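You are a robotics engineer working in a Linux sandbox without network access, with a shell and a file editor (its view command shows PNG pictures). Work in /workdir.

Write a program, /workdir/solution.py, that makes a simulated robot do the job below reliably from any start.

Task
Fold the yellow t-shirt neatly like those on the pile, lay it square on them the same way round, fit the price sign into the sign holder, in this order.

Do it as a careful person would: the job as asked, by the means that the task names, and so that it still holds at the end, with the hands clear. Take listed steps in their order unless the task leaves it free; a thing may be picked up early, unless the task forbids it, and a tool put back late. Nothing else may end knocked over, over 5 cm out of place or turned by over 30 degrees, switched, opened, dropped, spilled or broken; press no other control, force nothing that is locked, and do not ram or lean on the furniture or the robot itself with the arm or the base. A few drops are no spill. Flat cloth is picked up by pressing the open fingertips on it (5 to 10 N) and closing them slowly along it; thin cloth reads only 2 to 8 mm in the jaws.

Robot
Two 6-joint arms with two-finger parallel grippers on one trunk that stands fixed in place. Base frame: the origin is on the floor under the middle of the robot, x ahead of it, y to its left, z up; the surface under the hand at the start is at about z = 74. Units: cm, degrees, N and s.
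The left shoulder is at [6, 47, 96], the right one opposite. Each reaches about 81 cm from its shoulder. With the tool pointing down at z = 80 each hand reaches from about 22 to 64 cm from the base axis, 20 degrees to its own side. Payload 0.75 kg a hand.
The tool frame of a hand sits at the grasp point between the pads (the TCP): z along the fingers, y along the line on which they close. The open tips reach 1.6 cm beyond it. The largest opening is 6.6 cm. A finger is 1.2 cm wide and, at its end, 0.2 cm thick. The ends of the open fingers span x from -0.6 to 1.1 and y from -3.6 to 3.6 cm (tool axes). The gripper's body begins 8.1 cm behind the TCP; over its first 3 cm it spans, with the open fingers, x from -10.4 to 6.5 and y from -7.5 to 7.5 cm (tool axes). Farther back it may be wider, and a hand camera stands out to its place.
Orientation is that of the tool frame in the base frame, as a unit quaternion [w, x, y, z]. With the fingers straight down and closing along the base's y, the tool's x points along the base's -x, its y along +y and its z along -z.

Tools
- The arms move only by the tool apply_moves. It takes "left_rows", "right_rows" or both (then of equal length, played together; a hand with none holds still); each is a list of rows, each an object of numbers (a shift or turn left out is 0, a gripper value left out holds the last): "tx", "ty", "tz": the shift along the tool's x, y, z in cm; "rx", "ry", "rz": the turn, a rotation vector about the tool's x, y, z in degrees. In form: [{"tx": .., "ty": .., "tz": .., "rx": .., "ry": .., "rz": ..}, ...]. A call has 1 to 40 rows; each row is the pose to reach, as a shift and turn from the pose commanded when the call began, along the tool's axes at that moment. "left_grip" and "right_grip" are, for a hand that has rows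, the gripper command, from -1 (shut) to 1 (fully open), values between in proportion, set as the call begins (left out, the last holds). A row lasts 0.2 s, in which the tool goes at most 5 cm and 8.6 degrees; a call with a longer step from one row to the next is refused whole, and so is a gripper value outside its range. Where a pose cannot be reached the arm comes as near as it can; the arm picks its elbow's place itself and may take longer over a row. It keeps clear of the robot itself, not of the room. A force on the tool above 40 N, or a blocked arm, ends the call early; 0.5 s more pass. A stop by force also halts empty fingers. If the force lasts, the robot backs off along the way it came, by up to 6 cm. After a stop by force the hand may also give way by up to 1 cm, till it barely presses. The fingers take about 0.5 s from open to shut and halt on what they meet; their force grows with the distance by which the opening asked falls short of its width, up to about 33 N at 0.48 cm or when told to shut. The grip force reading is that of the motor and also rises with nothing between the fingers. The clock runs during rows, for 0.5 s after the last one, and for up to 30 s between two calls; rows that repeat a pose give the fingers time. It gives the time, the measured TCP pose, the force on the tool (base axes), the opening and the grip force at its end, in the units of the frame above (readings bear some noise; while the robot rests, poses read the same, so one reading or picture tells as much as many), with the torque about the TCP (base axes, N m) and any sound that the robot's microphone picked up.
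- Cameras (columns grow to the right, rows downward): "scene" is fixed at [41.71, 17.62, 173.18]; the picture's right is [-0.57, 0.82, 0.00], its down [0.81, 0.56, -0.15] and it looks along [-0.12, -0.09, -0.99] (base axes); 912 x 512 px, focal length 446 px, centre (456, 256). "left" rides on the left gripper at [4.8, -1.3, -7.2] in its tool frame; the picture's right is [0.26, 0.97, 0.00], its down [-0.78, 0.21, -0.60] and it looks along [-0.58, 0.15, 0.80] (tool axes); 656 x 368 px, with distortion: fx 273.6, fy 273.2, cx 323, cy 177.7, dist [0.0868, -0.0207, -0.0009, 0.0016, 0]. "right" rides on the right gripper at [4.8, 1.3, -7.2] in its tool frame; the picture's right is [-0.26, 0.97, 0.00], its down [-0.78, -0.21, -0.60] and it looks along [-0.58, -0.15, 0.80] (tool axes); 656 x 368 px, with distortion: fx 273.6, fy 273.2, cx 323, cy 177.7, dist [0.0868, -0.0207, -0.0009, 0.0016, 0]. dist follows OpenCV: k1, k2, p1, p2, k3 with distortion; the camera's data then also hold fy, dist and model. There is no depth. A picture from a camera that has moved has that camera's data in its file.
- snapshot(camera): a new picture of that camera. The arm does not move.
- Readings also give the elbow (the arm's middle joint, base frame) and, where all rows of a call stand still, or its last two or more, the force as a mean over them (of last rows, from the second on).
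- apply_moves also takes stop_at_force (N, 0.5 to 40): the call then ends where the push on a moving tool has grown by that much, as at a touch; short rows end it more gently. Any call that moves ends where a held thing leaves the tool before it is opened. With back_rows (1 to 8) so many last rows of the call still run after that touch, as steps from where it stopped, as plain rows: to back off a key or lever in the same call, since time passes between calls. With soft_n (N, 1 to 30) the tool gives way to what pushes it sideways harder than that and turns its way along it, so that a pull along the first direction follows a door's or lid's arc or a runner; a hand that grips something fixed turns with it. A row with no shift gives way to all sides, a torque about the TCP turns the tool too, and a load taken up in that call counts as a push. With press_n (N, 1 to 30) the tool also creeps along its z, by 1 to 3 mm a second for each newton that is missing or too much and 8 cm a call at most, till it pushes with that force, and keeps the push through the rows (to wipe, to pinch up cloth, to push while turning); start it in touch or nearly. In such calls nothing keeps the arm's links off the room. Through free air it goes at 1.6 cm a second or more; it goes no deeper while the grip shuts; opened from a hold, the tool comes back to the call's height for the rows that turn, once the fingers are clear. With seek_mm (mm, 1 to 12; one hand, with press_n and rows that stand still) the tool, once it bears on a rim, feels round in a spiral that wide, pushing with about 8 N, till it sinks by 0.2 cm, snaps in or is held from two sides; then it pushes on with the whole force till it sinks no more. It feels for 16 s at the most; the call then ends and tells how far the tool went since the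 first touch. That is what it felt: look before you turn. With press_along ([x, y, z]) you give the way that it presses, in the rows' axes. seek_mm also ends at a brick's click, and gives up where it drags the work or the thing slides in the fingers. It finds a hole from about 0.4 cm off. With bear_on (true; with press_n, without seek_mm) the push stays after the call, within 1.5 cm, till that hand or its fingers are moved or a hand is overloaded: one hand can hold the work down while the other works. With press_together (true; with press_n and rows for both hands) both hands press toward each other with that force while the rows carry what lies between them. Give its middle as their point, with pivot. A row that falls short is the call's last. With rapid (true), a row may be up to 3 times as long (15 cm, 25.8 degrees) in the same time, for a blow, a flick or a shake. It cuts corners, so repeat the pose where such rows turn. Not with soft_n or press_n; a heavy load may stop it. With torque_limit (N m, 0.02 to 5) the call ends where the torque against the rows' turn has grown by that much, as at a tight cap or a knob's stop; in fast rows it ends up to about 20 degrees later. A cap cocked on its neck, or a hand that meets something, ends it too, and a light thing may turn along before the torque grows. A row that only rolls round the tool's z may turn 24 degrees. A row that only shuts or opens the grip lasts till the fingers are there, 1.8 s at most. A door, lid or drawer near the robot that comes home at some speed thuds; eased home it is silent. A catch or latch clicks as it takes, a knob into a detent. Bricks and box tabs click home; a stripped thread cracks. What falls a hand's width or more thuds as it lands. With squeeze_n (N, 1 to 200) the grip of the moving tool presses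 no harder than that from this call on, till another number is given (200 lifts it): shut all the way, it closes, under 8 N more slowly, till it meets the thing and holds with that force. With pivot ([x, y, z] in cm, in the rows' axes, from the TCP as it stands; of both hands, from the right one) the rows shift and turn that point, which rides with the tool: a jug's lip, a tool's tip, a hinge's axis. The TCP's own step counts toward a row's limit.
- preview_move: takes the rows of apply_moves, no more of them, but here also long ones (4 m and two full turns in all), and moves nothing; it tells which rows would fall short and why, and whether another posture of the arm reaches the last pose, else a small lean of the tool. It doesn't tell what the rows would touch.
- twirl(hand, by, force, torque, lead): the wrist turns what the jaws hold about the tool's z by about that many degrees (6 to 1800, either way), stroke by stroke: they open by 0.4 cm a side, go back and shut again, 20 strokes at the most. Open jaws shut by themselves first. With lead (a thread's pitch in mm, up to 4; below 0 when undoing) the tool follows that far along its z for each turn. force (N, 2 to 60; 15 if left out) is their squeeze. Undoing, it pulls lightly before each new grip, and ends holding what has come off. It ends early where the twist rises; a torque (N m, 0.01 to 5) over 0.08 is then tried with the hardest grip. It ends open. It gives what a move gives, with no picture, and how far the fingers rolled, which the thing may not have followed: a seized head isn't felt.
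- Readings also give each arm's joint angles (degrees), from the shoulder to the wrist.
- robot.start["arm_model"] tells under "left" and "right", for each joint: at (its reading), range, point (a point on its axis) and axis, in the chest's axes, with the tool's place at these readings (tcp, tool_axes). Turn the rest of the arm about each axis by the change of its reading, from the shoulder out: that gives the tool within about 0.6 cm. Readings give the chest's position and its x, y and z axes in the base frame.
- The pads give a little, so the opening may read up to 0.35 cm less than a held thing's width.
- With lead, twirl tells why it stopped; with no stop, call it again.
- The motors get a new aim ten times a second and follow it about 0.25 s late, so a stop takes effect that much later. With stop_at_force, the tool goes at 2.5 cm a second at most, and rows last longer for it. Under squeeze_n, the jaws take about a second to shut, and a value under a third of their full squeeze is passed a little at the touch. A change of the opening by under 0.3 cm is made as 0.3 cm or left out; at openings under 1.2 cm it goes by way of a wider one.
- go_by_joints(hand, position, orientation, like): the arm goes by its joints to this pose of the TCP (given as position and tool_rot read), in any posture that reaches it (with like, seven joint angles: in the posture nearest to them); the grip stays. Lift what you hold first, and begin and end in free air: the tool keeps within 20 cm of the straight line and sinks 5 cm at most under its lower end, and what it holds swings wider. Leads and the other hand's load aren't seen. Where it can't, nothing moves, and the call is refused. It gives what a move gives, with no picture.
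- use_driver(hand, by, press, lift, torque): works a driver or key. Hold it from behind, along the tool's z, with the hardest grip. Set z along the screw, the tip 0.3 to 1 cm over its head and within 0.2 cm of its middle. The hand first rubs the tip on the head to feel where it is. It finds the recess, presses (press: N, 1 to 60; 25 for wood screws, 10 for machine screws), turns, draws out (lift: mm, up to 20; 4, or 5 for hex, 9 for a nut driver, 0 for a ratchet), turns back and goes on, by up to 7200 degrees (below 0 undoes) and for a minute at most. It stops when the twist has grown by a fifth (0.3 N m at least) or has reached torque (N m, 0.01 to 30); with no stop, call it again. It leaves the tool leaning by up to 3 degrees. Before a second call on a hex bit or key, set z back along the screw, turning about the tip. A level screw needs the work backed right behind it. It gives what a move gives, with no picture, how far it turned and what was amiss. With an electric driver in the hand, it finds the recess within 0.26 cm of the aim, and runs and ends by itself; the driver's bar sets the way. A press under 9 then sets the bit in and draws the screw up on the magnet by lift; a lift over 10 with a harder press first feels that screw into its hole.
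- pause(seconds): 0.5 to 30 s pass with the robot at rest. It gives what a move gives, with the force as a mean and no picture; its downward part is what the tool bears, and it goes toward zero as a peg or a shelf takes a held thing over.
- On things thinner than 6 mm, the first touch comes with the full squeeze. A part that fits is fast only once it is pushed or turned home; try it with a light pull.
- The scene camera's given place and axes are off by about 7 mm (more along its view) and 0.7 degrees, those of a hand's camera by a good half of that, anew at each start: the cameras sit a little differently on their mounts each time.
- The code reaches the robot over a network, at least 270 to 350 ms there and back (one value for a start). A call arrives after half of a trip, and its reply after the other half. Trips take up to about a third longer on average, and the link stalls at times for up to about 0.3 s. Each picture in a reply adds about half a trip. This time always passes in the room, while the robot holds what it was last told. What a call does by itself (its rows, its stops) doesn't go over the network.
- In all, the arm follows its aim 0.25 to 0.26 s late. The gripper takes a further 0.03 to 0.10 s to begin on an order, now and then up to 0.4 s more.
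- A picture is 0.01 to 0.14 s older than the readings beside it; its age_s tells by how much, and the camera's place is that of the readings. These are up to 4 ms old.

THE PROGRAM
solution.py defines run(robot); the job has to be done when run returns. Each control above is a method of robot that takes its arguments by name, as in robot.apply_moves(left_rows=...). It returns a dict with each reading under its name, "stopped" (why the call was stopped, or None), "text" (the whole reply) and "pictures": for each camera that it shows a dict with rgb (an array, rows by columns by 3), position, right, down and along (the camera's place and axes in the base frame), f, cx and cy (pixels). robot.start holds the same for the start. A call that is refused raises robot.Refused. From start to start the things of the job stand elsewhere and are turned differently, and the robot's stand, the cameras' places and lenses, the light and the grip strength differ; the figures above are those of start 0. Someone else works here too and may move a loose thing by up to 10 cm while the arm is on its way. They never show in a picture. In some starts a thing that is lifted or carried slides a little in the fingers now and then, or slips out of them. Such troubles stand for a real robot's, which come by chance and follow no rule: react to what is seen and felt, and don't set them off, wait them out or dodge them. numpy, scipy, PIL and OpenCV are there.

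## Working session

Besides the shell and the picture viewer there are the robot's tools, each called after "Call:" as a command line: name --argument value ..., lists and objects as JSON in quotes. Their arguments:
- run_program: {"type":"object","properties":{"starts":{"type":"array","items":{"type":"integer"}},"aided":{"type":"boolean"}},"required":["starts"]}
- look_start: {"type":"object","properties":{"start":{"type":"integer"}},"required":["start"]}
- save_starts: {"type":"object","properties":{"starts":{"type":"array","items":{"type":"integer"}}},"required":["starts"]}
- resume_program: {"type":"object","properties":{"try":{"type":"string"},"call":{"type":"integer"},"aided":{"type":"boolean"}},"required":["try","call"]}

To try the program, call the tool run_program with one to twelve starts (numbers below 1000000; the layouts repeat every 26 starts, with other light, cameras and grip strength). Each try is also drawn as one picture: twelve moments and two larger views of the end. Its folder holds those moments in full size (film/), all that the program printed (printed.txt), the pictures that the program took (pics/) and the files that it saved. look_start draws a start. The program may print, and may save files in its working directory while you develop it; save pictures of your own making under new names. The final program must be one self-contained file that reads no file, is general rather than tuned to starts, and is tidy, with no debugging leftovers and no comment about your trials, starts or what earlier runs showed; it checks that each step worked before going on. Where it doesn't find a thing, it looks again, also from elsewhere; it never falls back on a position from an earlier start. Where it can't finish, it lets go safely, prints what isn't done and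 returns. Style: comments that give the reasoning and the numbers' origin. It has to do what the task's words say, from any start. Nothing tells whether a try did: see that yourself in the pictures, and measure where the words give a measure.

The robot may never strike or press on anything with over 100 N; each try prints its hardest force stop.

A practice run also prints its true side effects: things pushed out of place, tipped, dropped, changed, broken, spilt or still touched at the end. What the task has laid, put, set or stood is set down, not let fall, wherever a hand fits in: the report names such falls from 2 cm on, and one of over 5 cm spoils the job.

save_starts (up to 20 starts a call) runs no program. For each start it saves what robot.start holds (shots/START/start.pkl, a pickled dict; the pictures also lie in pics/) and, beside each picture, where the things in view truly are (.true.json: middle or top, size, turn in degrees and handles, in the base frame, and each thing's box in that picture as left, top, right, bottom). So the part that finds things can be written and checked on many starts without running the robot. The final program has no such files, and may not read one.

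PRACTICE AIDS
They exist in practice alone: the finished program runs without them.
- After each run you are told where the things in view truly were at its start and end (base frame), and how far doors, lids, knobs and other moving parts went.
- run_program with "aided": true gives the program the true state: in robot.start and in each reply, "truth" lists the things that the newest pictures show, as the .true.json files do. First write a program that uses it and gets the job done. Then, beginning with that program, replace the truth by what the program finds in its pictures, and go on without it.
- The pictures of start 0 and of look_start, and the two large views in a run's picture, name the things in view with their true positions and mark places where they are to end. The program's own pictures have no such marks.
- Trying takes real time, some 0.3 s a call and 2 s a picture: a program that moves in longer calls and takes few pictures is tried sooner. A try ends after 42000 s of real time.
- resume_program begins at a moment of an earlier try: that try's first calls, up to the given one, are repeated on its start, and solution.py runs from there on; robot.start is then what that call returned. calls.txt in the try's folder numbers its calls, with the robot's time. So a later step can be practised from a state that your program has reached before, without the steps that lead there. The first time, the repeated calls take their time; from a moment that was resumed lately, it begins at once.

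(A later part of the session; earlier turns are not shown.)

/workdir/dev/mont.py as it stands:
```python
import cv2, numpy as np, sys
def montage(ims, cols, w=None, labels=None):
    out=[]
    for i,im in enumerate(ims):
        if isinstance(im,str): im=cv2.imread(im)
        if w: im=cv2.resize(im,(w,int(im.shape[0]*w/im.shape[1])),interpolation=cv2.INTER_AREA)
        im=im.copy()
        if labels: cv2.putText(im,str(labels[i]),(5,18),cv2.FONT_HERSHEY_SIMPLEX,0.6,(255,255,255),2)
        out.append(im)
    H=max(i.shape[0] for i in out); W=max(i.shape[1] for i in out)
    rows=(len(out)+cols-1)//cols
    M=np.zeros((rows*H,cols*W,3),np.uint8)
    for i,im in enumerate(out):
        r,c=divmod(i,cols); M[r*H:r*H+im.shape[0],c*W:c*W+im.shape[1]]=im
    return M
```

```bash
cd /workdir && sed -n 1,260p src/p5.py
```

```text
# ---------------------------------------------------------------- the job

SIDES = {"left": 1, "right": -1}
HELD = 0.08                     # cloth in the jaws reads 0.12 cm or more, empty jaws 0.05 at most


class Grip(NamedTuple):
    """A pinch of cloth: where, the hand's heading, the jaws' opening, the way to more cloth,
    the least tilt of the hand, and its roll, which lowers the finger on its right."""
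    spot: np.ndarray
    heading: float
    jaws: float
    inward: np.ndarray
    tilt: float = 0.0
    roll: float = 0.0


class Job:
    def __init__(self, robot):
        self.robot, self.arms = robot, Arms(robot)
        self.camera_error = ()
        self.room = self.home = self.last_view = None
        self.heap_moved = False
        self.taken_at = {}          # for each hand that holds something, the pose it took it in

    # ------------------------------------------------------------ looking

    def picture(self, camera):
        return self.robot.snapshot(camera=camera)["pictures"][camera]

    def scene(self):
        return View(self.picture("scene"), *self.camera_error)

    def hand_view(self, hand):
        picture = self.picture(hand)
        (read, read_turn), (true, true_turn) = self.arms.reading(hand), self.arms.pose(hand)
        turn, lens = true_turn * read_turn.inv(), np.array(picture["position"]) - read
        return View(picture, true + turn.apply(lens) - read - lens, turn)

    def views(self, *spots):
        """The scene with the hands out of it; then, if more is asked for, each spot from a hand."""
        self.arms.park()
        self.last_view = self.scene()
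        yield self.last_view
        for spot in spots:
            hand = min(HANDS, key=lambda hand: distance(hand, spot))
            # The camera sees past the fingers best some 20 cm ahead of a hand held this high.
            out = way(bearing(hand, spot)) * max(distance(hand, spot) - 20, 24)
            self.arms.go(hand, radial(hand, at(SHOULDER[hand] + out, 112), 10), jaws=6.6, hold=2)
            view = self.hand_view(hand)
            self.arms.park()
            yield view

    def search(self, finder, *spots):
        return next((found for found in map(finder, self.views(*spots)) if found is not None), None)

    def find(self, what, finder, *spots):
        found = self.search(finder, *spots)
        if found is None:
            raise Trouble(f"the {what} is not to be seen")
        return found

    def disturbed(self):
        """Whether there now is cloth where the last look showed bare table: someone has moved it."""
        bare = ndimage.binary_erosion(Chart.of(self.last_view, "table", TABLE) > 0.5, iterations=3)
        view = self.scene()
        # The darkest sides of the arms may take on any hue.
        area = np.sum(bare & (Chart.of(view, "cloth", TABLE) > 0.5) & (Chart.of(view, "light", TABLE) > -0.5)) * Chart.STEP ** 2
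        log('DISTURBED', area)  #DEV
        return area > 12

    def calibrate(self):
        """Show the shut fingertips to the scene camera, to make arms and camera agree."""
        arms, picture = self.arms, self.picture("scene")
        empty, sightings = View(picture), []
        # Wrists bent down and up by turns, which tells the forearm's error from the waist's.
        for count, (z, dx, dy, least) in enumerate([(104, 8, 10, 30), (104, -4, 10, 30), (94, -4, 10, 85), (94, 8, 10, 85),
                                                    (98, 2, 14, 85), (108, 2, 7, 60)]):
            if count >= 4 and all(sum(seen[0] == hand for seen in sightings) >= 3 for hand in HANDS):
                break
            axis = empty.axes[2]
            middle = np.clip(empty.position + axis * (z - empty.position[2]) / axis[2], (36, -6, z), (46, 12, z))
            poses = {}
            for hand, side in SIDES.items():
                point = middle + vec(dx, dy * side, 0)
                # Seen from less than 60 degrees off its length, the gripper hides its fingertips.
                tilts = [tilt for tilt in range(least, 90, 5)
                         if aim(bearing(hand, point), tilt).apply(UP) @ unit(point - empty.position) < 0.5]
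                poses[hand] = leaned(hand, point, aim(bearing(hand, point), min(tilts, default=90)))
            arms.move({hand: [pose] for hand, pose in poses.items()}, dict.fromkeys(HANDS, 0), hold=2)
            view = self.scene()
            for hand in HANDS:
                point, turn = arms.reading(hand)
                tip = point + TIP * turn.apply(UP)
                offset = fingertip_offset(view, empty, tip, turn.apply(UP))
                if offset is not None:
                    sightings.append((hand, (point, turn), view.project(tip + offset)))
        self.camera_error, errors = fit_errors(picture, sightings)
        log('CAL', len(sightings), self.camera_error[0], self.camera_error[1].as_rotvec(degrees=True), *errors.values())  #DEV
        for hand in HANDS:
            arms.set_errors(hand, errors[hand])

    def survey(self):
        """Find the holder, the sign and the pile, and map the table."""
        self.arms.park()
        self.calibrate()
        ahead = [vec(x, y, 0) for x in (40, 60) for y in (-15, 15)]
        holder = self.find("sign holder", find_holder, *ahead)
        sign = self.find("sign", lambda view: find_sign(view, holder), holder(-10), holder(-10, -12), holder(10))
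        self.home = self.find("pile", find_pile, *ahead[::-1])
        self.room = Room(self.last_view, holder, sign, self.home)
        log('SURVEY', holder, sign, self.home, 'edge', self.room.edge)  #DEV

    def check_things(self):
        """Note where pile and sign are in the last view, in case someone has moved them."""
        room, view = self.room, self.last_view
        room.sign, pile = find_sign(view, room.holder) or room.sign, find_pile(view, room.pile)
        if pile and not pile.near(room.pile, 1.5, 8):
            log('PILE MOVED', room.pile, pile)  #DEV
            self.home = Place(self.home.origin + pile.origin - room.pile.origin,
                              self.home.heading + pile.heading - room.pile.heading)
            room.pile = pile

    def hover(self, points):
        """Bring the hands over these points. False if things were moved since the last look."""
        self.arms.move({hand: [radial(hand, at(point, 93))] for hand, point in points.items()})
        return not self.disturbed()

    def look_again(self):
        next(self.views())
        self.check_things()

    # ------------------------------------------------------------ the pile

    def drag(self, hand, start, shift, turn, jaws):
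        """Press the open fingertips on something and draw it along by friction, turning it."""
        arms, heading = self.arms, bearing(hand, start + shift / 2)
        steps = [(start + shift * share, heading + turn * (share - 0.5)) for share in np.linspace(0, 1, 7)]
        tilt = next((tilt for tilt in range(10, 47, 3) if all(posture(hand, *touching(*step, tilt))[0] > 1 for step in steps)), 47)
        poses = [touching(*step, tilt) for step in steps]
        arms.touch_down({hand: poses[0]}, {hand: jaws})
        arms.press(hand, 8)
        off = arms.aimed[hand][0] - poses[0][0]
        arms.go(hand, *[(point + off, rotation) for point, rotation in poses[1:]], step=1, hold=1, **arms.pressing(hand, 8))
        arms.lift([hand], 8)

    def bring_pile(self):
        """Draw the pile to where both hands reach it."""
        room = self.room
        for count in range(6):
            _, stroke = room.plan(self.home)
            log('PLAN', _, stroke)  #DEV
            if stroke is None:
                return
            if self.hover({stroke.hand: stroke.start}):
                self.drag(stroke.hand, at(stroke.start, PILE_TOP), stroke.shift, stroke.pile.heading - room.pile.heading, 6.6)
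                room.pile = self.find("pile", lambda view: find_pile(view, stroke.pile), stroke.pile.origin)
                log('PILE want', stroke.pile, 'got', room.pile, room.lay_cost(room.pile.origin, room.pile.heading))  #DEV
                if room.lay_cost(room.pile.origin, room.pile.heading) < 2.5 + 1.5 * count and room.return_cost(self.home) < 10:
                    return
            else:
                self.look_again()
        raise Trouble("the pile does not come within reach")

    def return_pile(self):
        """Push the pile home by its lowest shirt; pressing on top would only shift the new one."""
        arms, room = self.arms, self.room
        if self.home.near(room.pile, *MAY_STAY):
            return
        rim = room.pile.to_base(Likeness.POINTS)
        stack = self.find("pile", lambda view: Likeness(view, room.pile) if view.sees(rim).mean() > 0.55 else None, room.pile.origin)
        for _ in range(8):
            stroke = None if self.home.near(room.pile, *MAY_STAY) else room.push_home(self.home)
            if stroke is None:
                break
            log('PUSH', stroke)  #DEV
            hand, along = stroke.hand, unit(stroke.shift)
            length = np.linalg.norm(stroke.shift) + 0.5      # the soft arm ends about that short
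            points = [at(stroke.start + along * s, TABLE + 1.3) for s in (*np.linspace(-RUN_UP, length, 5), length - 2.5)]
            poses = [touching(point, *level(hand, point, stroke.heading, 25)) for point in points]
            if self.hover({hand: points[0]}):
                arms.go(hand, leaned(hand, poses[0][0] + UP * 9, poses[0][1]), jaws=0)
                arms.go(hand, (poses[0][0] + UP * 7 - at(arms.lag(hand), 0), poses[0][1]))
                arms.go(hand, (arms.aimed[hand][0] - UP * 7, poses[0][1]), step=2)
                lag = arms.lag(hand)
                arms.go(hand, *[(point - lag, turn) for point, turn in poses], step=1)
                arms.lift([hand], 10)
            room.pile = self.find("pile", lambda view: stack.find(view, stroke.pile), stroke.pile.origin)
            log('PILE want', stroke.pile, 'got', room.pile, 'home', self.home)  #DEV
        if not self.home.near(room.pile, 4.5, 28):
            raise Trouble("the pile cannot be pushed home")

    # ------------------------------------------------------------ the shirt

    def find_shirt(self):
        """The points that the loose shirt covers, from a view that shows all of it."""
        def whole(view):
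            cloth = loose_cloth(view, self.room.pile)
            return cloth if cloth is not None and whole_in_view(view, cloth) else None

        self.look_again()
        part = loose_cloth(self.last_view, self.room.pile)
        if part is not None and whole_in_view(self.last_view, part):
            return part
        spots = [] if part is None else [part.mean(0)]
        return self.find("shirt", whole, *spots, vec(52, 35, 0), vec(42, 22, 0), vec(60, 20, 0))

    def slide_heap(self, middle, spots, goal):
        """Slide the heap by its top till the right sleeve's spot is at the goal, the other left of it."""
        arms = self.arms
        turn = Rot.from_euler("z", wrap(80 - heading_of(spots["left"] - spots["right"])), degrees=True)
        point, lean = radial("left", at(middle, TABLE + 2.6))
        arms.go("left", (point + UP * 6, lean), (point, lean), jaws=6.6, step=3)
        arms.set_jaws({"left": 0})
        end = leaned("left", at(goal + turn.apply(middle - spots["right"]), TABLE + 3.5), turn * aim(bearing("left", point)))
        for _ in range(3):                        # the loose folds give, which the robot reports as a loss
            if arms.go("left", end, step=3):
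                break
        arms.set_jaws({"left": 4.3})
        arms.lift(["left"], 14)

    def tow(self, spot, goal):
        """Draw a sleeve's end over the table with the left hand."""
        self.pinch({"left": Grip(spot, bearing("left", spot), 4, -way(bearing("left", spot)))})
        turn = self.arms.aimed["left"][1]
        self.carry({"left": [leaned("left", at(point, TABLE + 3.5), turn) for point in (spot, goal)]}, step=2)
        self.release(["left"], 3)

    def place_heap(self, pile):
        """Get the heap clear of a pile at that place, and both sleeves' ends within reach. Gives these."""
        for count in range(5):
            cloth = self.find_shirt()
            # As first found, the right cuff stands open, and its top seems to stick out farthest.
            room, (right, left) = self.room.with_things(pile=pile), sleeve_ends(cloth, 0 if self.heap_moved else -25)
            # A fold of the heap lies on the left sleeve, from 2 cm behind its end on.
            ends = Place(left, heading_of(left - right) - 90)
            spots = {"right": right + 1.5 * ends.left, "left": ends(0.5, -1.2)}
            spare, goal = min(room.pinch_room(hand, spot) for hand, spot in spots.items()), room.heap_place()
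            miss = np.linalg.norm(spots["right"] - goal)
            log('HEAP', len(cloth) / 16, cloth.mean(0), *spots.values(), spare, room.to_pile(cloth).min(), goal)  #DEV
            spots = self.cheat(spots, cloth)  #DEV
            if (spare > -0.7 * count and room.to_pile(cloth).min() > -count) or miss < 2:
                return spots
            if self.heap_moved and room.pinch_room("left", spots["right"]) > -2 and miss < 16:
                if self.hover({"left": spots["right"]}):
                    self.tow(spots["right"], goal)
            elif self.hover({"left": cloth.mean(0)}):
                self.slide_heap(cloth.mean(0), spots, goal)
                self.heap_moved = True
        raise Trouble("the shirt's sleeves do not come within reach")

    def pinch(self, grips):
        """Press the open fingertips on the cloth and shut them along it, hand after hand.
        Gives the headings that the hands came to have."""
        arms, headings = self.arms, {}
        for _ in range(3):
            poses = {}
            for hand, grip in grips.items():
```

```bash
cd /workdir && sed -n 260,500p src/p5.py; cat src/dev.py; cat dev/e28.py
```

```text
            for hand, grip in grips.items():
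                spot = at(grip.spot, self.room.height(grip.spot) + 0.3)
                headings[hand], tilt = level(hand, spot, grip.heading, grip.tilt)
                poses[hand] = swung(touching(spot, headings[hand], tilt), spot, way(headings[hand]), grip.roll)
            arms.touch_down(poses, {hand: grip.jaws for hand, grip in grips.items()})
            for hand in grips:
                arms.press(hand, 6)
                arms.set_jaws({hand: 1.3}, **arms.pressing(hand, 6))
                self.shut_on_cloth(hand)
            self.taken_at.update(poses)
            # After a miss the fingers try again farther in.
            grips = {hand: grip._replace(spot=grip.spot + 1.2 * grip.inward)
                     for hand, grip in grips.items() if arms.opening(hand) < HELD}
            if not grips:
                return headings
            arms.set_jaws({hand: grip.jaws for hand, grip in grips.items()})
        raise Trouble("the fingers get no hold of the cloth")

    def shut_on_cloth(self, hand):
        """Jaws that meet cloth slowly halt at a few newtons; eased and shut anew, they grip fully."""
        arms = self.arms
        point, turn = arms.aimed[hand]
        arms.play({hand: [(point - 0.3 * UP, turn)]}, {hand: 0})
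        out = [(arms.opening(hand), arms.reply[hand + "_grip_force"])]  #DEV
        for ease in (0.1, 0.1, 0.3):
            if arms.reply[hand + "_grip_force"] > 14:
                break
            arms.set_jaws({hand: arms.opening(hand) + ease})
            arms.set_jaws({hand: 0})
            out.append((arms.opening(hand), arms.reply[hand + "_grip_force"]))  #DEV
        log('GRIP', hand, out)  #DEV

    def check_hold(self, hands=HANDS):
        if any(self.arms.opening(hand) < HELD for hand in hands):
            raise Trouble("the shirt slipped from the fingers")

    def carry(self, routes, **options):
        """Move the hands with the cloth in them."""
        self.arms.move(routes, stops=1, **options)
        self.check_hold(routes)
        # The soft arms trail by up to 5 cm.
        if any(np.linalg.norm(self.arms.pose(hand)[0] - poses[-1][0]) > 7 for hand, poses in routes.items()):
            raise Trouble("the arms do not get through with the shirt")

    def lead(self, stages, pose):
        """Carry cloth through stages, each a point for each hand's fingertips. What a hand misses
        at one stage is made up for at the next, so that both keep level with each other."""
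        arms, extra = self.arms, dict.fromkeys(HANDS, 0)
        for stage in stages:
            self.carry({hand: [pose(hand, point + extra[hand])] for hand, point in stage.items()}, step=2.5)
            extra = {hand: np.clip(extra[hand] + point - arms.tip(hand), -3.5, 3.5) for hand, point in stage.items()}
            log('   miss', *[arms.tip(hand) - point for hand, point in stage.items()])  #DEV
            self.peek()  #DEV

    def release(self, hands, jaws):
        self.arms.set_jaws(dict.fromkeys(hands, jaws))
        self.arms.lift(hands, 9, step=3)
        self.taken_at.clear()

    def leave_fold(self, outward):
        """Let go of a fold so that the open fingers stroke it flat as they leave it."""
        arms = self.arms
        arms.set_jaws(dict.fromkeys(HANDS, 2.5))
        arms.move({hand: [(point + 3.5 * outward + 0.9 * UP, turn)] for hand, (point, turn) in arms.aimed.items()}, step=1.5)
        self.release(HANDS, 2.5)

    def let_go(self):
        """Put whatever is held back where it was taken, and clear the hands."""
        arms = self.arms
        held = {hand: pose for hand, pose in self.taken_at.items()
                if arms.opening(hand) > HELD and arms.reply[hand + "_grip_force"] > 2}
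        if held:
            arms.move({hand: [leaned(hand, at(point, max(arms.pose(hand)[0][2], point[2] + 5)), turn)]
                       for hand, (point, turn) in held.items()}, step=3)
            arms.move({hand: [(point + UP, turn)] for hand, (point, turn) in held.items()}, step=2, stop_at_force=15)
            self.release(list(held), 6.6)
        arms.park()

    def spread(self):
        """Hang the shirt by its sleeves' ends, shake it out and lay it down face up."""
        arms, room = self.arms, self.room
        for _ in range(4):
            spots = self.place_heap(room.pile)
            if self.hover(spots):
                break
        across = unit(spots["left"] - spots["right"])
        self.pinch({hand: Grip(spots[hand], heading_of(across), 4, -0.6 * side * across) for hand, side in SIDES.items()})
        # The heap's bulk lies on the shoulders, and would wrap round them if they were lifted
        # straight up. Drawn ahead, low and taut, they come out from under it. The right hand has
        # to clear the pile.
        line = Place(spots["left"], -12)
        span = np.linalg.norm(spots["left"] - spots["right"])
        self.carry({"left": [carrying("left", line(ahead, 0, z), 15) for ahead, z in ((1, 79), (8, 82), (18, 88), (18, 96))],
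                    "right": [carrying("right", line(ahead, -width, z), 15)
                              for ahead, width, z in ((1, span, 87), (8, span / 2 + 18, 89), (18, 42, 91), (18, 43, 96))]}, step=3)
        _, hem = room.flat_place()
        log('FLAT PLAN', hem)  #DEV
        middle = Place(hem(*SPREAD_FROM), hem.heading)

        def routes(*path):
            points = {hand: [middle(ahead, SLEEVE * side, z) for ahead, z in path] for hand, side in SIDES.items()}
            return {hand: [carrying(hand, at(point, max(point[2], room.height(point, 3) + 4)), 15) for point in points[hand]]
                    for hand in HANDS}

        self.carry(routes((12, 117)))
        arms.play(routes(*[(ahead, 117) for ahead in (16, 18, 14, 9, 6, 10, 15, 18, 14, 10, 7, 5, 4, 3)]), rapid=True)
        self.carry(routes((0, 115)), hold=5)
        self.hang(middle, 'first')  #DEV
        # The hem hangs 26 to 33 cm under the hands. It has to land early in either case, for cloth
        # that is still slack at the end falls back over the chest in a roll.
        self.carry(routes((-3, 109), (-1.5, 106), (1.5, 99.5), (9, 94), (26, 83), (29.5, 80)), step=3)
        self.release(HANDS, 4)
        return Place(hem(HALF), hem.heading)

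    def double(self, line):
        """Lift the shirt by its side seams, at that line across it, and lay it down doubled."""
        room = self.room
        for _ in range(5):
            line = self.search(lambda view: find_flat(view, line), line(-10))
            if line is None:
                raise Trouble("the shirt does not lie spread out")
            self.check_things()
            # The left hand creeps ahead by 0.5 cm as it presses.
            spots = {"left": line(-0.5, SEAM), "right": line(0, -SEAM)}
            beyond = distance("right", spots["right"]) - 70
            if beyond > 2:
                shift = -line.left * (beyond + 1)
                if self.hover({"left": spots["right"]}):
                    self.tow(spots["right"], spots["right"] + shift)
                    line = Place(line.origin + shift, line.heading)
            elif self.hover(spots):
                break
        headings = self.pinch({hand: Grip(spots[hand], line.heading + 90, 3.5, -side * line.left) for hand, side in SIDES.items()})
        fold = Place(room.pile(*DOUBLED), room.pile.heading)
        log('DOUBLED PLAN', fold)  #DEV

        def pose(hand, point, place=fold):
            # The hands turn with the shirt, lest they curl its sides.
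            return carrying(hand, point, 35, headings[hand] + place.heading - line.heading - bearing(hand, point))

        def stages(place, *path):
            # The left side comes down beside the pile.
            return [{hand: place(along, SEAM * side, PILE_TOP + z - 2.5 * (hand == "left")) for hand, side in SIDES.items()}
                    for along, z in path]

        # Both halves must hang free, although a rising arm trails by 5 cm.
        self.carry({hand: [pose(hand, stage[hand], line) for stage in stages(line, (3, 11), (6, 34))] for hand in HANDS}, step=3.5)
        self.carry({hand: [pose(hand, point)] for hand, point in stages(fold, (TRAIL, 32))[0].items()}, step=3.5, hold=3)
        self.lead(stages(fold, (TRAIL, 26), (TRAIL, 20), (TRAIL - 6, 16), (12, 9.5), (5.5, 4), (3, 2.3), (0.8, 1.8)), pose)
        self.leave_fold(-fold.ahead)
        return fold

    def has_hem(self, fold):
        """Raise the right hand in an arc about the left one. If it holds the hem as well as the
        shoulder, that draws the hem's left corner in, and bare table shows where it lay."""
        arms = self.arms
        point, turn = arms.aimed["right"]
        corner = fold.to_base(combinations(np.arange(17, 25, 0.25), np.arange(9, 20, 0.25), [TABLE]))
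        corner = corner[self.last_view.sample("cloth", corner) > 0.5]
        self.carry({"right": [leaned("right", point + UP * z - fold.ahead * back, turn) for z, back in ((5, 0.5), (10, 2))]}, step=2.5)
        bared = np.sum(self.scene().sample("table", corner) > 0.5) / 16
        log('HEM', len(corner) / 16, bared, arms.opening("right"), arms.pose("right")[0] - point)  #DEV
        # Where the corner is out of view, the thickness tells: the shoulder alone reads 0.33 at most.
        if bared > 3 if len(corner) > 400 else arms.opening("right") > 0.35:
            return True
        self.carry({"right": [(point + UP * z - fold.ahead * back, turn) for z, back in ((4, 0.5), (0.6, 0))]}, step=2)
        return False

    def take_crease(self, fold):
        """Pinch the doubled shirt at both ends of its right crease. Gives the spots and the hands' headings."""
        arms, pile = self.arms, self.room.pile
        for _ in range(4):
            fold = self.search(lambda view: find_doubled(view, fold), fold(11))
            if fold is None:
                raise Trouble("the shirt does not lie neatly doubled")
            # The left hand's fingers would slide off the pile's end.
            near = max(NEAR_PINCH, -9.7 - pile.to_own(fold.origin)[0])
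            spots = {"right": fold(FAR_PINCH, -CREASE), "left": fold(near, -CREASE)}
            if self.hover(spots):
                break
        # The jaws close across the crease, which forms it. Fingers that both rest on the top sheets
        # leave the hem behind; so the right hand is turned and rolled till one bears on the hem.
        far = Grip(spots["right"], fold.heading + 30, 6.6, -fold.ahead, 35, 5)
        headings = self.pinch({"right": far, "left": Grip(spots["left"], fold.heading - 15, 4, fold.ahead, 45)})
        spots = {hand: arms.tip(hand) for hand in HANDS}
        log('HELD AT', *[fold.to_own(self.arms.tip(hand)) for hand in HANDS])  #DEV
        for ahead, left in ((0.5, -0.7), (-0.9, -1.2), (1.2, -1)):
            if self.has_hem(fold):
                break
            arms.set_jaws({"right": far.jaws})
            headings.update(self.pinch({"right": far._replace(spot=fold(FAR_PINCH + ahead, left - CREASE))}))
            spots["right"] = arms.tip("right")
        return spots, headings

    def lay(self, spots, headings, shift):
        """Hang the doubled shirt from its right crease and lay it on the pile in a Z. Its lowest
        layer is put down that much (ahead, left) from its usual place."""
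        pile = self.room.pile

        def pose(hand, point):
            # A hand that twisted would pleat the cloth.
            return carrying(hand, point, 35 if hand == "right" else 50, headings[hand] - bearing(hand, point))

        def stages(*path):
            # The fold's end hangs lower than the collar's. The left hand makes up for that, which
            # swings the lower edge toward it; so both hands keep ahead while they are high.
            return [{hand: pile(pile.to_own(spots[hand])[0] + (1.3 + shift[0]) * high, left + shift[1] * high,
                                PILE_TOP + z + 2.2 * high * (hand == "left")) for hand in HANDS}
                    for left, z in path for high in [ramp(z, 2, 10.8)]]

        self.carry({hand: [pose(hand, at(spots[hand], PILE_TOP + 13))] for hand in HANDS}, step=2.5, hold=1)
        self.carry({hand: [pose(hand, stage[hand]) for stage in stages((-1, 25), (-5.4, 40))] for hand in HANDS}, step=3.5, hold=2)
        # The left sleeve and flap go down leftward, the front back over them, the right flap under it.
        self.lead(stages((-5.4, 36), (-5.4, 31.5), (-2.2, 27), (2.1, 22.7), (6.6, 18.2), (10.6, 13.2), (10.6, 13.2),
                         (7.9, 12), (3.9, 9.5), (-2.8, 4.8), (-5.3, 2.9), (-5.3, 2.9)), pose)

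    def fold_shirt(self):
        room = self.room
        cost, stroke = room.plan(self.home)
        if room.with_things(sign=room.sign_aside()).plan(self.home)[0] < cost - 4:
            self.stand_sign(room.sign_aside(), self.pick_sign()[1])
            cost, stroke = room.plan(self.home)
        if stroke:
            self.place_heap(stroke.pile)
        self.bring_pile()
        self.finish(*self.take_crease(self.double(self.spread())))
        state(self, 'laid', room.pile)  #DEV
        self.inspect()  #DEV
        if not self.search(lambda view: packet_is_neat(view, room.pile) or None, room.pile.origin):
            raise Trouble("the shirt does not lie neatly folded and square on the pile")

import time, pickle, sys
_F=open('log.txt','w'); _T0=time.time(); _N=[0]
def log(*a): print(*[np.round(x,2) if isinstance(x,(np.ndarray,float)) else x for x in a],file=_F,flush=True)
Place.__repr__=lambda s:'(%.1f %.1f h%.1f)'%(s.origin[0],s.origin[1],s.heading)
def _note(s,hands):
    L=s.reply; f=sys._getframe(1)
    while isinstance(f.f_locals.get('self'),Arms) and f.f_code.co_name not in('park',): f=f.f_back
    extra=[l[:150] for l in L['text'].split('\n') if l and not l.startswith(('clock','left_','right_','chest','stops so far')) and 'joints allow' not in l]
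    log(f"[{_N[0]} {f.f_code.co_name} t={L['clock']} w={time.time()-_T0:.0f}]",' | '.join(f"{h[0]} {np.round(L[h+'_position'],1)} e{np.round(s.lag(h),1)} F{np.round(L[h+'_ft_force']).astype(int)} o{L[h+'_opening']} g{L[h+'_grip_force']} q{np.round(L[h+'_joint angles'][3:]).astype(int)}" for h in hands),extra or '')
Arms.note=_note
def balls(q): return np.array([(0,0,.8,q[0]),(0,0,-2,q[1]),(0,0,-5,q[2])]+[(0,y,-q[3],q[4]) for y in np.linspace(-q[5],q[5],5)]+[(-q[6],y,-q[7],q[8]) for y in(-1,1)]+[(-5,0,-11,q[9]),(q[10],0,-q[11],q[12])]+[(0,0,-z,q[13]) for z in(13,16,19,22)])
BS=[balls([.8,1.5,2.2,9.5,2,5.5,8.2,8.5,2.5,2,4.5,9,2,3.]),balls([0.8,1.2,2.1,8.4,1.5,5.1,8.4,11.,1.2,1.9,4.2,9.,1.7,4.9])]
def gap(a,b):
    return min((np.linalg.norm((a[0]+a[1].apply(B[:,:3]))[:,None]-(b[0]+b[1].apply(B[:,:3])),axis=-1)-B[:,3][:,None]-B[:,3]).min() for B in BS)
_play=Arms.play
def play(self,rows,*a,**k):
    for h,p in rows.items():
        m=min(posture(h,*q)[0] for q in p)
        if m<0: log('   REACH',_N[0]+1,h,round(m,1))
    n=len(next(iter(rows.values()))); g=[gap(*[rows[h][i] if h in rows else self.aimed[h] for h in HANDS]) for i in range(0,n,2)]
    if min(g)<1: log('   GAP',_N[0]+1,round(min(g),1),int(np.argmin(g))*2,n)
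    return _play(self,rows,*a,**k)
Arms.play=play
TRUTH={}
class Spy:
    def __init__(s,r): s.r=r; s.start=r.start; s.Refused=r.Refused; s.keep(r.start); s.saved=[]; s.last=r.start
    def keep(s,res):
        T={}
        for t in res.get('truth') or []: T.setdefault(t['name'],[]).append(t)
        TRUTH.update(T); return T
    def __getattr__(s,k):
        def f(**a):
            res=getattr(s.r,k)(**a); _N[0]+=1
            if 'left_position' in res: s.last=res
            if k=='snapshot':
                T=s.keep(res); s.saved.append({'n':_N[0],'camera':a['camera'],'truth':T,**{q:v for q,v in s.last.items() if q not in('pictures','truth','text')}}); pickle.dump(s.saved,open('snaps.pkl','wb'))
                log('  snap',_N[0],a['camera'],*([('own',t['own_corners'],t['neck'],t['top_z']) for t in T.get('yellow t-shirt',[])] if a['camera']=='scene' else [(t['centre'],t['yaw'],t['tilt']) for t in T.get('price sign',[])]),*[(t['centre'][:2],t['yaw']+90) for t in T.get('folded yellow t-shirt',[])])
            return res
        return f
_run=run
def run(robot):
    try: main(Spy(robot))
    except Exception as e:
        import traceback; log(traceback.format_exc()); print('EXC',repr(e)[:200])
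def cheat(self,spots,cloth):
    t=TRUTH.get('yellow t-shirt')
    if t:
        o=np.array(t[0]['own_corners'])*vec(1,1,0); log('TIPS %.1f %.1f'%(np.linalg.norm(spots['right']-o[2]),np.linalg.norm(spots['left']-o[3])))
    return spots
Job.cheat=cheat
def rel(P):
    t=TRUTH.get('yellow t-shirt')
    if not t: return
    t=t[0]; c=P.to_own(np.array(t['corners']))[:,:2]; c=c[np.argsort(np.arctan2(c[:,1],c[:,0]))]
    log('   REL',P.to_own(np.array(t['own_corners']+[t['neck']]))[:,:2].ravel().round(1).tolist(),c.ravel().round(1).tolist(),t['top_z'])
def state(j,tag,P=None):
    v=next(j.views()); log('STATE',tag,TRUTH.get('yellow t-shirt',[0])[0])
    if P: rel(P)
    return v

Job.hang=lambda *a:None
Job.peeking=False
def peek(s):
    if s.peeking:
        s.scene(); P=s.room.pile; t=TRUTH['yellow t-shirt'][0]
        log('PEEK',P.to_own(s.arms.tip('right')).round(1),' '.join('%.1f,%.1f,%.1f'%tuple(x) for x in P.to_own(np.array(t['own_corners']+[t['neck']]))))
Job.peek=peek
def inspect(self):
    P=self.room.pile
    for h in HANDS:
        self.arms.go(h,radial(h,at(P.origin-way(bearing(h,P.origin))*21,90),30),jaws=6.6,hold=2); self.picture(h); log('SIDE',h); self.arms.park()
Job.inspect=lambda s:None
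def finish(s,spots,headings):
    P=s.room.pile; a=s.arms
    for k,shift in enumerate([(0,0),(0,0),(1.5,2)]):
        s.peeking=k==0; s.lay(spots,headings,shift); s.peeking=False
        s.scene(); log('HELD%d'%k); rel(P)
        if k==0: s.picture('left'); s.picture('right')
    s.leave_fold(-P.left); state(s,'first',P); inspect(s)
    room=s.room; h0=room.height; room.height=lambda p,m=0: PILE_TOP+1.8
    sp={h:P(P.to_own(spots[h])[0]-0.7*(h=='right'),-7.6) for h in HANDS}
    s.hover(sp)
    hd=s.pinch({'right':Grip(sp['right'],P.heading+20,6.6,-P.ahead,35,9),'left':Grip(sp['left'],P.heading-10,5.5,P.ahead,45,6)})
    room.height=h0; sp={h:a.tip(h) for h in HANDS}; log('REPINCH',*[P.to_own(sp[h]) for h in HANDS],*[a.opening(h) for h in HANDS])
    s.lay(sp,hd,(0,0)); s.leave_fold(-P.left)
Job.finish=finish
def main(robot):
    job=Job(robot); job.survey(); job.attempt('fold',job.fold_shirt)
```

```bash
cd /workdir && cat dev/dq.py dev/pk.py dev/hv.py dev/un.py; python3 dev/dq.py 035 036 038; ls runs | tail -30
```

```text
import sys,glob,re,pickle; sys.path.insert(0,'/workdir/dev')
from pk import *
def quad(P,t):
    c=P.to_own(np.array(t['corners']))[:,:2]; return c[np.argsort(np.arctan2(c[:,1],c[:,0]))]
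f=lambda a:' '.join('%5.1f'%x for x in np.ravel(a))
for run in sys.argv[1:]:
  for d in sorted(glob.glob(f'/workdir/runs/{run}_start*')):
    lines=open(d+'/log.txt').read().split('\n'); S={s['n']:s for s in pickle.load(open(d+'/snaps.pkl','rb'))}
    try: P=pile_of(lines); i=next(i for i,l in enumerate(lines) if l.startswith('HELD AT'))
    except StopIteration: continue
    def snap(i0,step):
        while 0<=i0<len(lines):
            m=re.match(r'  snap (\d+) scene',lines[i0])
            if m and 'yellow t-shirt' in S[int(m[1])]['truth']: return S[int(m[1])]['truth']['yellow t-shirt'][0]
            i0+=step
    D=snap(i,-1); j=next((j for j,l in enumerate(lines) if l.startswith(('HELD0','STATE laid'))),None)
    if j is None: continue
    K=snap(j,-1); own=lambda t:P.to_own(np.array(t['own_corners']+[t['neck']]))[:,:2]
    o=own(D); k=own(K); q=quad(P,K); Hm=own(snap(next(j for j,l in enumerate(lines) if l.startswith('HEM')),-1))
    print(run,d.split('start')[1].rjust(3),'D hemL',f(o[0]),'hemR',f(o[1]),'slL',f(o[3]),'neck',f(o[4]),'q',f(quad(P,D)[[0,3]]),'| K NL',f(q[3]),'FL',f(q[2]),'NR',f(q[0][0]),'neck',f(k[4]),'hemL',f(k[0][0]),'slL',f(k[3][0]),sum(l.startswith('HEM') for l in lines),'%.1f'%nums(lines[i])[0],'%.0f'%P.heading)
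"""pk.py run "starts" [pattern] [scale]: bare pile and packet in the pile's frame, calibrated camera"""
import sys,glob,re,json,numpy as np,cv2; sys.path.insert(0,'/workdir/dev')
from mont import montage
src=''.join(open(f'/workdir/src/p{i}.py').read() for i in(1,2,3)); log=lambda *a:None; exec(src)
def load(f):
    p=json.load(open(f[:-4]+'.json')); p['rgb']=cv2.imread(f)[...,::-1].copy(); return p
def nums(s): return [float(x) for x in re.findall(r'-?\d+\.?\d*(?:e[-+]?\d+)?',s)]
def shots(d):
    fs=sorted(glob.glob(d+'/pics/*_scene.png')); lines=open(d+'/log.txt').read().split('\n')
    cnt=np.cumsum([bool(re.match(r'  snap \d+ scene',l)) for l in lines]); off=len(fs)-1-cnt[-1]
    c=nums(next(l for l in lines if l.startswith('CAL'))); err=(np.array(c[1:4]),Rot.from_rotvec(c[4:7],degrees=True))
    def get(pat,k=0,dd=0):
        hits=[i for i,l in enumerate(lines) if re.search(pat,l)]
        if not hits or k>=len(hits): return None
        p=load(fs[cnt[hits[k]]+off+dd]); v=View(p,*err); v.rgb=p['rgb']; return v
    return lines,get
def rect(v,P,z,s,R=(16,16)):
    g=np.stack(np.meshgrid(np.arange(R[0],-R[0],-1/s),np.arange(R[1],-R[1],-1/s),z,indexing='ij'),-1)[:,:,0]
    uv=v.project(P.to_base(g)).astype(np.float32); im=cv2.remap(v.rgb,uv[...,0],uv[...,1],cv2.INTER_CUBIC)[...,::-1].copy()
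    for m,c in((0,(255,255,255)),(2.5,(0,0,255))):
        cv2.rectangle(im,(int((R[1]-9.45-m)*s),int((R[0]-11.45-m)*s)),(int((R[1]+9.45+m)*s),int((R[0]+11.45+m)*s)),c,1)
    return im
def pile_of(lines):
    l=next(l for l in lines if l.startswith('DOUBLED PLAN')); x,y,h=nums(l); F=Place(vec(x,y,0),h); return Place(F(-DOUBLED[0],-DOUBLED[1]),h)
if __name__=='__main__':
    run=sys.argv[1]; pat=sys.argv[3] if len(sys.argv)>3 else '^STATE laid'; s=float(sys.argv[4]) if len(sys.argv)>4 else 11; L=[]
    for n in sys.argv[2].split():
        lines,get=shots(f'/workdir/runs/{run}_start{n}')
        try: P=pile_of(lines)
        except StopIteration: continue
        for p in pat.split(';'):
            v=get(p)
            if v: L.append((rect(v,P,77.5 if 'FLAT' in p else 79.8,s,(16,23 if 'DOUBLED' in p else 16)),n))
    cv2.imwrite('/workdir/view/a.jpg',montage([a for a,_ in L],int(sys.argv[5]) if len(sys.argv)>5 else 6,None,[b for _,b in L]))
"""hv.py "run:start ...": the heap at the last look, with pinch spots and true tips"""
import sys; sys.path.insert(0,'/workdir/dev')
from pk import *
L=[]; s=11
for a in sys.argv[1].split():
    run,n=a.split(':'); lines,get=shots(f'/workdir/runs/{run}_start{n}')
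    i=next(i for i,l in enumerate(lines) if l.startswith('FLAT PLAN')); H=[k for k,l in enumerate(lines[:i]) if l.startswith('HEAP')]; h=nums(lines[H[-1]]); v=get('^HEAP',len(H)-1)
    R,Lf=vec(*h[4:7]),vec(*h[7:10]); P=Place((R+Lf)/2,heading_of(Lf-R)-90)
    g=np.stack(np.meshgrid(np.arange(14,-14,-1/s),np.arange(19,-16,-1/s),74.3,indexing='ij'),-1)[:,:,0]
    uv=v.project(P.to_base(g)).astype(np.float32); im=cv2.remap(v.rgb,uv[...,0],uv[...,1],cv2.INTER_CUBIC)[...,::-1].copy()
    px=lambda p:(int((19-P.to_own(p)[1])*s),int((14-P.to_own(p)[0])*s))
    for p in(R,Lf): cv2.line(im,px(p-2*P.left),px(p+2*P.left),(0,0,255),1)
    t=nums([l for l in lines[:H[-1]] if "'own'" in l][-1].split("'own'")[1])
    for k,c in((0,(255,255,255)),(1,(0,0,0)),(2,(255,0,0)),(3,(255,0,0)),(4,(255,0,255))): cv2.circle(im,px(vec(*t[3*k:3*k+3])),3,c,-1)
    L.append((im,a))
cv2.imwrite('/workdir/view/a.jpg',montage([a for a,_ in L],5,None,[b for _,b in L]))
"""un.py run "starts" what(flat,doubled,packet,end) [scale] [cols]: pictures of an unaided run in the pile's frame."""
import sys,glob,re,json,pickle,os,numpy as np,cv2; sys.path.insert(0,'/workdir/dev')
from mont import montage
from pk import *
def V(f):
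    p=load(f); v=View(p); v.rgb=p['rgb']; return v
def stages(d):
    if os.path.exists(d+'/un.pkl'): return pickle.load(open(d+'/un.pkl','rb'))
    fs=sorted(glob.glob(d+'/pics/*_scene.png')); num=[int(f.split('/')[-1][:3]) for f in fs]
    rights=[int(f.split('/')[-1][:3]) for f in glob.glob(d+'/pics/*_right.png')]
    gaps=[i for i in range(1,len(fs)) if num[i]-num[i-1]>=20 and not any(num[i-1]<r<num[i] for r in rights)]
    out={'end':fs[-1]}
    if gaps:
        g=gaps[0]; P=None
        for k in (g-2,g-3,g-1):
            P=find_pile(V(fs[k]))
            if P: break
        out.update(pile=(P.origin,P.heading),bare=fs[k],flat=fs[g])
        if len(gaps)>1: out['doubled']=fs[gaps[1]]
        if len(gaps)>2: out['packet']=fs[gaps[-1]]
    pickle.dump(out,open(d+'/un.pkl','wb')); return out
if __name__=='__main__':
    run=sys.argv[1]; s=float(sys.argv[4]) if len(sys.argv)>4 else 11; L=[]
    for n in sys.argv[2].split():
        S=stages(f'/workdir/runs/{run}_start{n}')
        for w in sys.argv[3].split(','):
            if w not in S or 'pile' not in S: continue
            P=Place(*S['pile']); v=V(S[w])
            if w=='flat': im=rect(v,Place(P(3,22),P.heading),74.5,s/2,(36,36))
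            else: im=rect(v,P,77.5 if w=='bare' else 79.8,s,(16,23 if w=='doubled' else 16))
            L.append((im,n))
    cv2.imwrite('/workdir/view/a.jpg',montage([a for a,_ in L],int(sys.argv[5]) if len(sys.argv)>5 else 6,None,[b for _,b in L]))
035  53 D hemL   6.5  11.5 hemR   7.8 -14.5 slL  -3.8  18.6 neck   6.7   2.2 q -11.1 -12.1 -10.6  18.7 | K NL  -7.2  10.2 FL  12.0  10.1 NR  -7.4 neck  11.0   1.4 hemL  11.8 slL  -2.1 1 5.7 7
035  55 D hemL   6.0  19.7 hemR  10.2 -10.3 slL   1.0  22.1 neck   8.8   2.3 q  -8.9 -14.6 -11.7  16.6 | K NL -11.3   8.0 FL   9.1   8.3 NR -10.3 neck   9.0  -0.6 hemL   6.5 slL   0.1 2 3.0 9
035  61 D hemL   7.7  19.0 hemR   9.5 -10.6 slL  -3.8  23.1 neck   7.7   5.0 q -11.4 -12.0 -11.8  18.2 | K NL -11.2   8.3 FL   8.4  10.2 NR  -6.7 neck   9.9   1.4 hemL   9.1 slL  -1.4 1 4.4 7
035  64 D hemL   5.4  14.9 hemR   9.1 -11.4 slL  -3.7  21.7 neck   8.0   4.5 q -11.1 -12.4  -9.8  21.6 | K NL -12.6   7.0 FL   9.9   8.3 NR  -8.9 neck   9.0   1.3 hemL   8.7 slL  -2.9 2 3.9 8
035  65 D hemL   7.7  18.2 hemR   9.9 -10.9 slL   0.1  22.0 neck   8.5   1.3 q -11.9 -12.6 -11.4  15.9 | K NL -11.4   6.2 FL   9.1   8.5 NR -10.3 neck   9.3  -0.5 hemL   7.2 slL   1.7 1 3.3 -11
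035  66 D hemL   8.0  19.0 hemR   9.6  -9.9 slL  -2.4  25.2 neck   9.9   5.9 q -10.8 -10.4 -11.4  18.2 | K NL -14.1   7.8 FL   6.5  10.0 NR -10.8 neck   8.8   1.7 hemL   6.1 slL  -1.1 1 2.4 -1
035  68 D hemL   9.2  17.5 hemR   9.3 -10.8 slL  -3.1  19.1 neck   3.7   5.3 q -11.3 -12.5 -10.8  17.9 | K NL -11.8   9.2 FL   7.9   9.8 NR -10.8 neck   6.3   3.1 hemL   8.9 slL  -5.5 1 3.2 0
035  70 D hemL   9.0  16.1 hemR   9.3 -10.6 slL   1.6  18.6 neck   8.4   2.4 q  -8.7 -15.4 -11.2  17.3 | K NL -12.0   5.6 FL   8.7   8.9 NR -10.9 neck   8.2  -0.2 hemL   8.7 slL  -0.8 1 2.7 -11
035  71 D hemL   5.4  17.4 hemR   9.2 -10.5 slL  -0.3  23.6 neck   9.8   4.9 q -11.0 -11.3 -10.5  18.6 | K NL -13.2   9.3 FL   7.1   9.6 NR -10.9 neck   8.6   0.8 hemL   5.6 slL  -4.3 1 2.2 6
035  73 D hemL   7.2  20.4 hemR   9.1 -10.4 slL   2.2  22.0 neck   9.1   4.2 q -11.7 -11.6 -11.8  18.8 | K NL -13.6   6.3 FL   7.5   7.9 NR -11.0 neck   8.9   0.1 hemL   4.5 slL  -1.1 1 2.3 -7
035  77 D hemL   7.4  15.7 hemR   9.2 -10.9 slL  -3.1  20.7 neck   8.1   5.0 q -11.5 -12.0 -11.5  17.5 | K NL -12.7   9.1 FL   9.1   9.6 NR  -8.1 neck   9.5   0.8 hemL   7.8 slL  -4.1 1 3.5 7
036  54 D hemL  10.4  17.8 hemR  10.6 -10.8 slL -10.1  22.0 neck   3.1   7.5 q -10.7 -11.1 -12.0  21.6 | K NL -13.4   8.8 FL  10.2   8.7 NR  -9.1 neck   5.8   3.9 hemL   8.6 slL  -4.2 1 4.8 1
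036  60 D hemL   9.2  17.3 hemR   8.8 -10.1 slL  -2.0  18.5 neck   7.3   6.1 q -10.9 -11.8 -10.3  20.1 | K NL -13.2   9.1 FL   9.9   9.3 NR -10.5 neck   7.4   3.1 hemL   8.9 slL  -6.2 1 4.2 6
036  70 D hemL  10.0  18.4 hemR  11.0  -9.5 slL   2.1  18.9 neck   8.9   1.8 q  -9.4 -13.8 -10.9  16.5 | K NL -10.8   4.0 FL  12.0   9.5 NR  -8.5 neck   9.6   0.4 hemL  12.4 slL   0.1 1 4.0 -11
036  79 D hemL   8.4  17.7 hemR  10.1 -10.3 slL  -3.3  22.1 neck   6.2   5.5 q -11.7 -11.9 -10.9  19.7 | K NL -10.2   7.5 FL   9.6   8.3 NR -10.0 neck   8.1   0.9 hemL  10.3 slL  -1.0 1 6.6 7
036  80 D hemL   7.4  16.5 hemR   7.1 -10.6 slL  -2.0  23.1 neck   9.9   3.8 q -11.1 -11.9  -9.6  18.9 | K NL -10.3   8.4 FL  11.0   7.6 NR  -9.2 neck  10.4  -0.2 hemL   9.0 slL  -1.9 1 3.5 0
036  81 D hemL   7.3  18.8 hemR  10.6  -9.7 slL  -1.5  13.9 neck   7.7   5.9 q -11.2 -11.6 -12.6  15.1 | K NL -12.9   7.3 FL   9.6   7.7 NR  -9.8 neck   7.8   0.9 hemL   8.0 slL  -3.8 1 5.0 8
036  86 D hemL   9.4  18.7 hemR   9.2 -10.7 slL  -3.0  23.8 neck   8.7   5.6 q -11.4 -11.0 -11.7  19.5 | K NL  -9.3   9.0 FL  10.4   6.7 NR  -8.9 neck   8.7   1.0 hemL   9.5 slL  -4.8 2 2.6 9
036  91 D hemL   8.9  16.9 hemR  10.2 -11.0 slL   0.5  20.6 neck   8.8   1.8 q  -8.6 -14.9 -11.2  17.3 | K NL  -9.3   5.1 FL  10.6   6.8 NR  -9.2 neck   9.8  -1.5 hemL   9.1 slL   1.5 1 3.5 -12
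036  94 D hemL   8.8  18.2 hemR   9.2 -11.0 slL   0.7  22.2 neck   9.5   4.6 q -11.2 -11.4 -10.8  19.7 | K NL -12.3   7.6 FL   9.0   8.4 NR -10.7 neck   9.3  -0.4 hemL   8.4 slL  -0.3 1 2.2 -0
038 104 D hemL   7.5  15.0 hemR   9.8 -11.1 slL  -3.0  20.3 neck   8.2   4.7 q -11.3 -11.9 -11.5  18.9 | K NL -11.3   7.8 FL  10.5   8.5 NR -10.6 neck   8.9   1.2 hemL   9.0 slL  -0.9 1 3.0 5
038 107 D hemL   4.5  16.2 hemR   9.6 -10.3 slL  -1.7  20.8 neck   7.6   5.8 q -11.7 -11.0 -11.4  19.4 | K NL -13.0   7.7 FL   9.5   8.5 NR -11.2 neck   7.7   1.1 hemL   8.3 slL  -4.1 1 4.2 6
038 112 D hemL   7.9  19.2 hemR   9.3 -11.3 slL   0.4  24.1 neck   9.8   4.4 q -11.2 -11.5 -11.8  19.0 | K NL -12.9   9.8 FL   7.3   9.5 NR  -9.2 neck   9.4   1.7 hemL   6.0 slL  -3.2 1 2.8 10
038 117 D hemL   6.8  12.3 hemR   9.7  -9.9 slL   0.7  20.9 neck  10.5   1.6 q -11.2 -12.1 -10.2  16.7 | K NL  -9.9   6.3 FL  10.1   8.8 NR -10.2 neck  10.1  -0.5 hemL   8.7 slL   1.1 1 2.3 -11
038 120 D hemL   8.0  18.2 hemR   9.3 -11.0 slL   2.3  23.2 neck   9.7   2.5 q  -8.1 -15.3 -11.4  18.0 | K NL -13.2   8.3 FL   7.6   8.6 NR -10.5 neck   9.4   0.8 hemL   5.2 slL  -0.1 1 2.4 0
038 123 D hemL   6.5   9.7 hemR   9.0  -8.9 slL   2.3  22.6 neck  10.4   2.6 q -11.7  -9.8 -10.0  18.5 | K NL  -9.1   8.2 FL  12.2   6.2 NR -10.7 neck  11.2  -1.3 hemL   8.3 slL  -0.8 1 3.1 8
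038 127 D hemL   8.9  16.3 hemR   9.7  -9.4 slL   0.9  20.9 neck   8.3   2.5 q -11.3 -12.0 -10.6  17.0 | K NL -11.5   9.2 FL  11.5   8.6 NR -10.2 neck   9.2   1.4 hemL   9.4 slL  -1.2 1 3.3 -1
038 129 D hemL   7.3  17.4 hemR  10.0 -11.0 slL  -1.5  22.2 neck   8.0   4.8 q -11.6 -11.9 -11.9  17.7 | K NL -11.5  10.1 FL   9.7  10.2 NR  -9.7 neck   9.6   1.5 hemL   9.0 slL  -0.8 2 3.2 12
038 135 D hemL   4.8  17.6 hemR   8.9 -11.4 slL   0.8  24.4 neck   8.7   3.1 q -11.9 -11.7 -11.6  18.2 | K NL -12.7   7.2 FL   7.8  10.2 NR -10.8 neck   8.4  -0.5 hemL   7.8 slL   0.2 1 2.3 -5
036_start68
036_start70
036_start79
036_start80
036_start81
036_start86
036_start91
036_start94
037_start104
037_start105
037_start106
037_start107
037_start112
037_start117
037_start120
037_start121
037_start122
037_start123
037_start127
037_start129
038_start104
038_start107
038_start112
038_start117
038_start120
038_start122
038_start123
038_start127
038_start129
038_start135
```

```bash
cd /workdir && python3 dev/pk.py 038 "104 112 117 120 123 135" "^HELD0;^HELD2;^STATE first" 11 6
```

```text
(no output)
```

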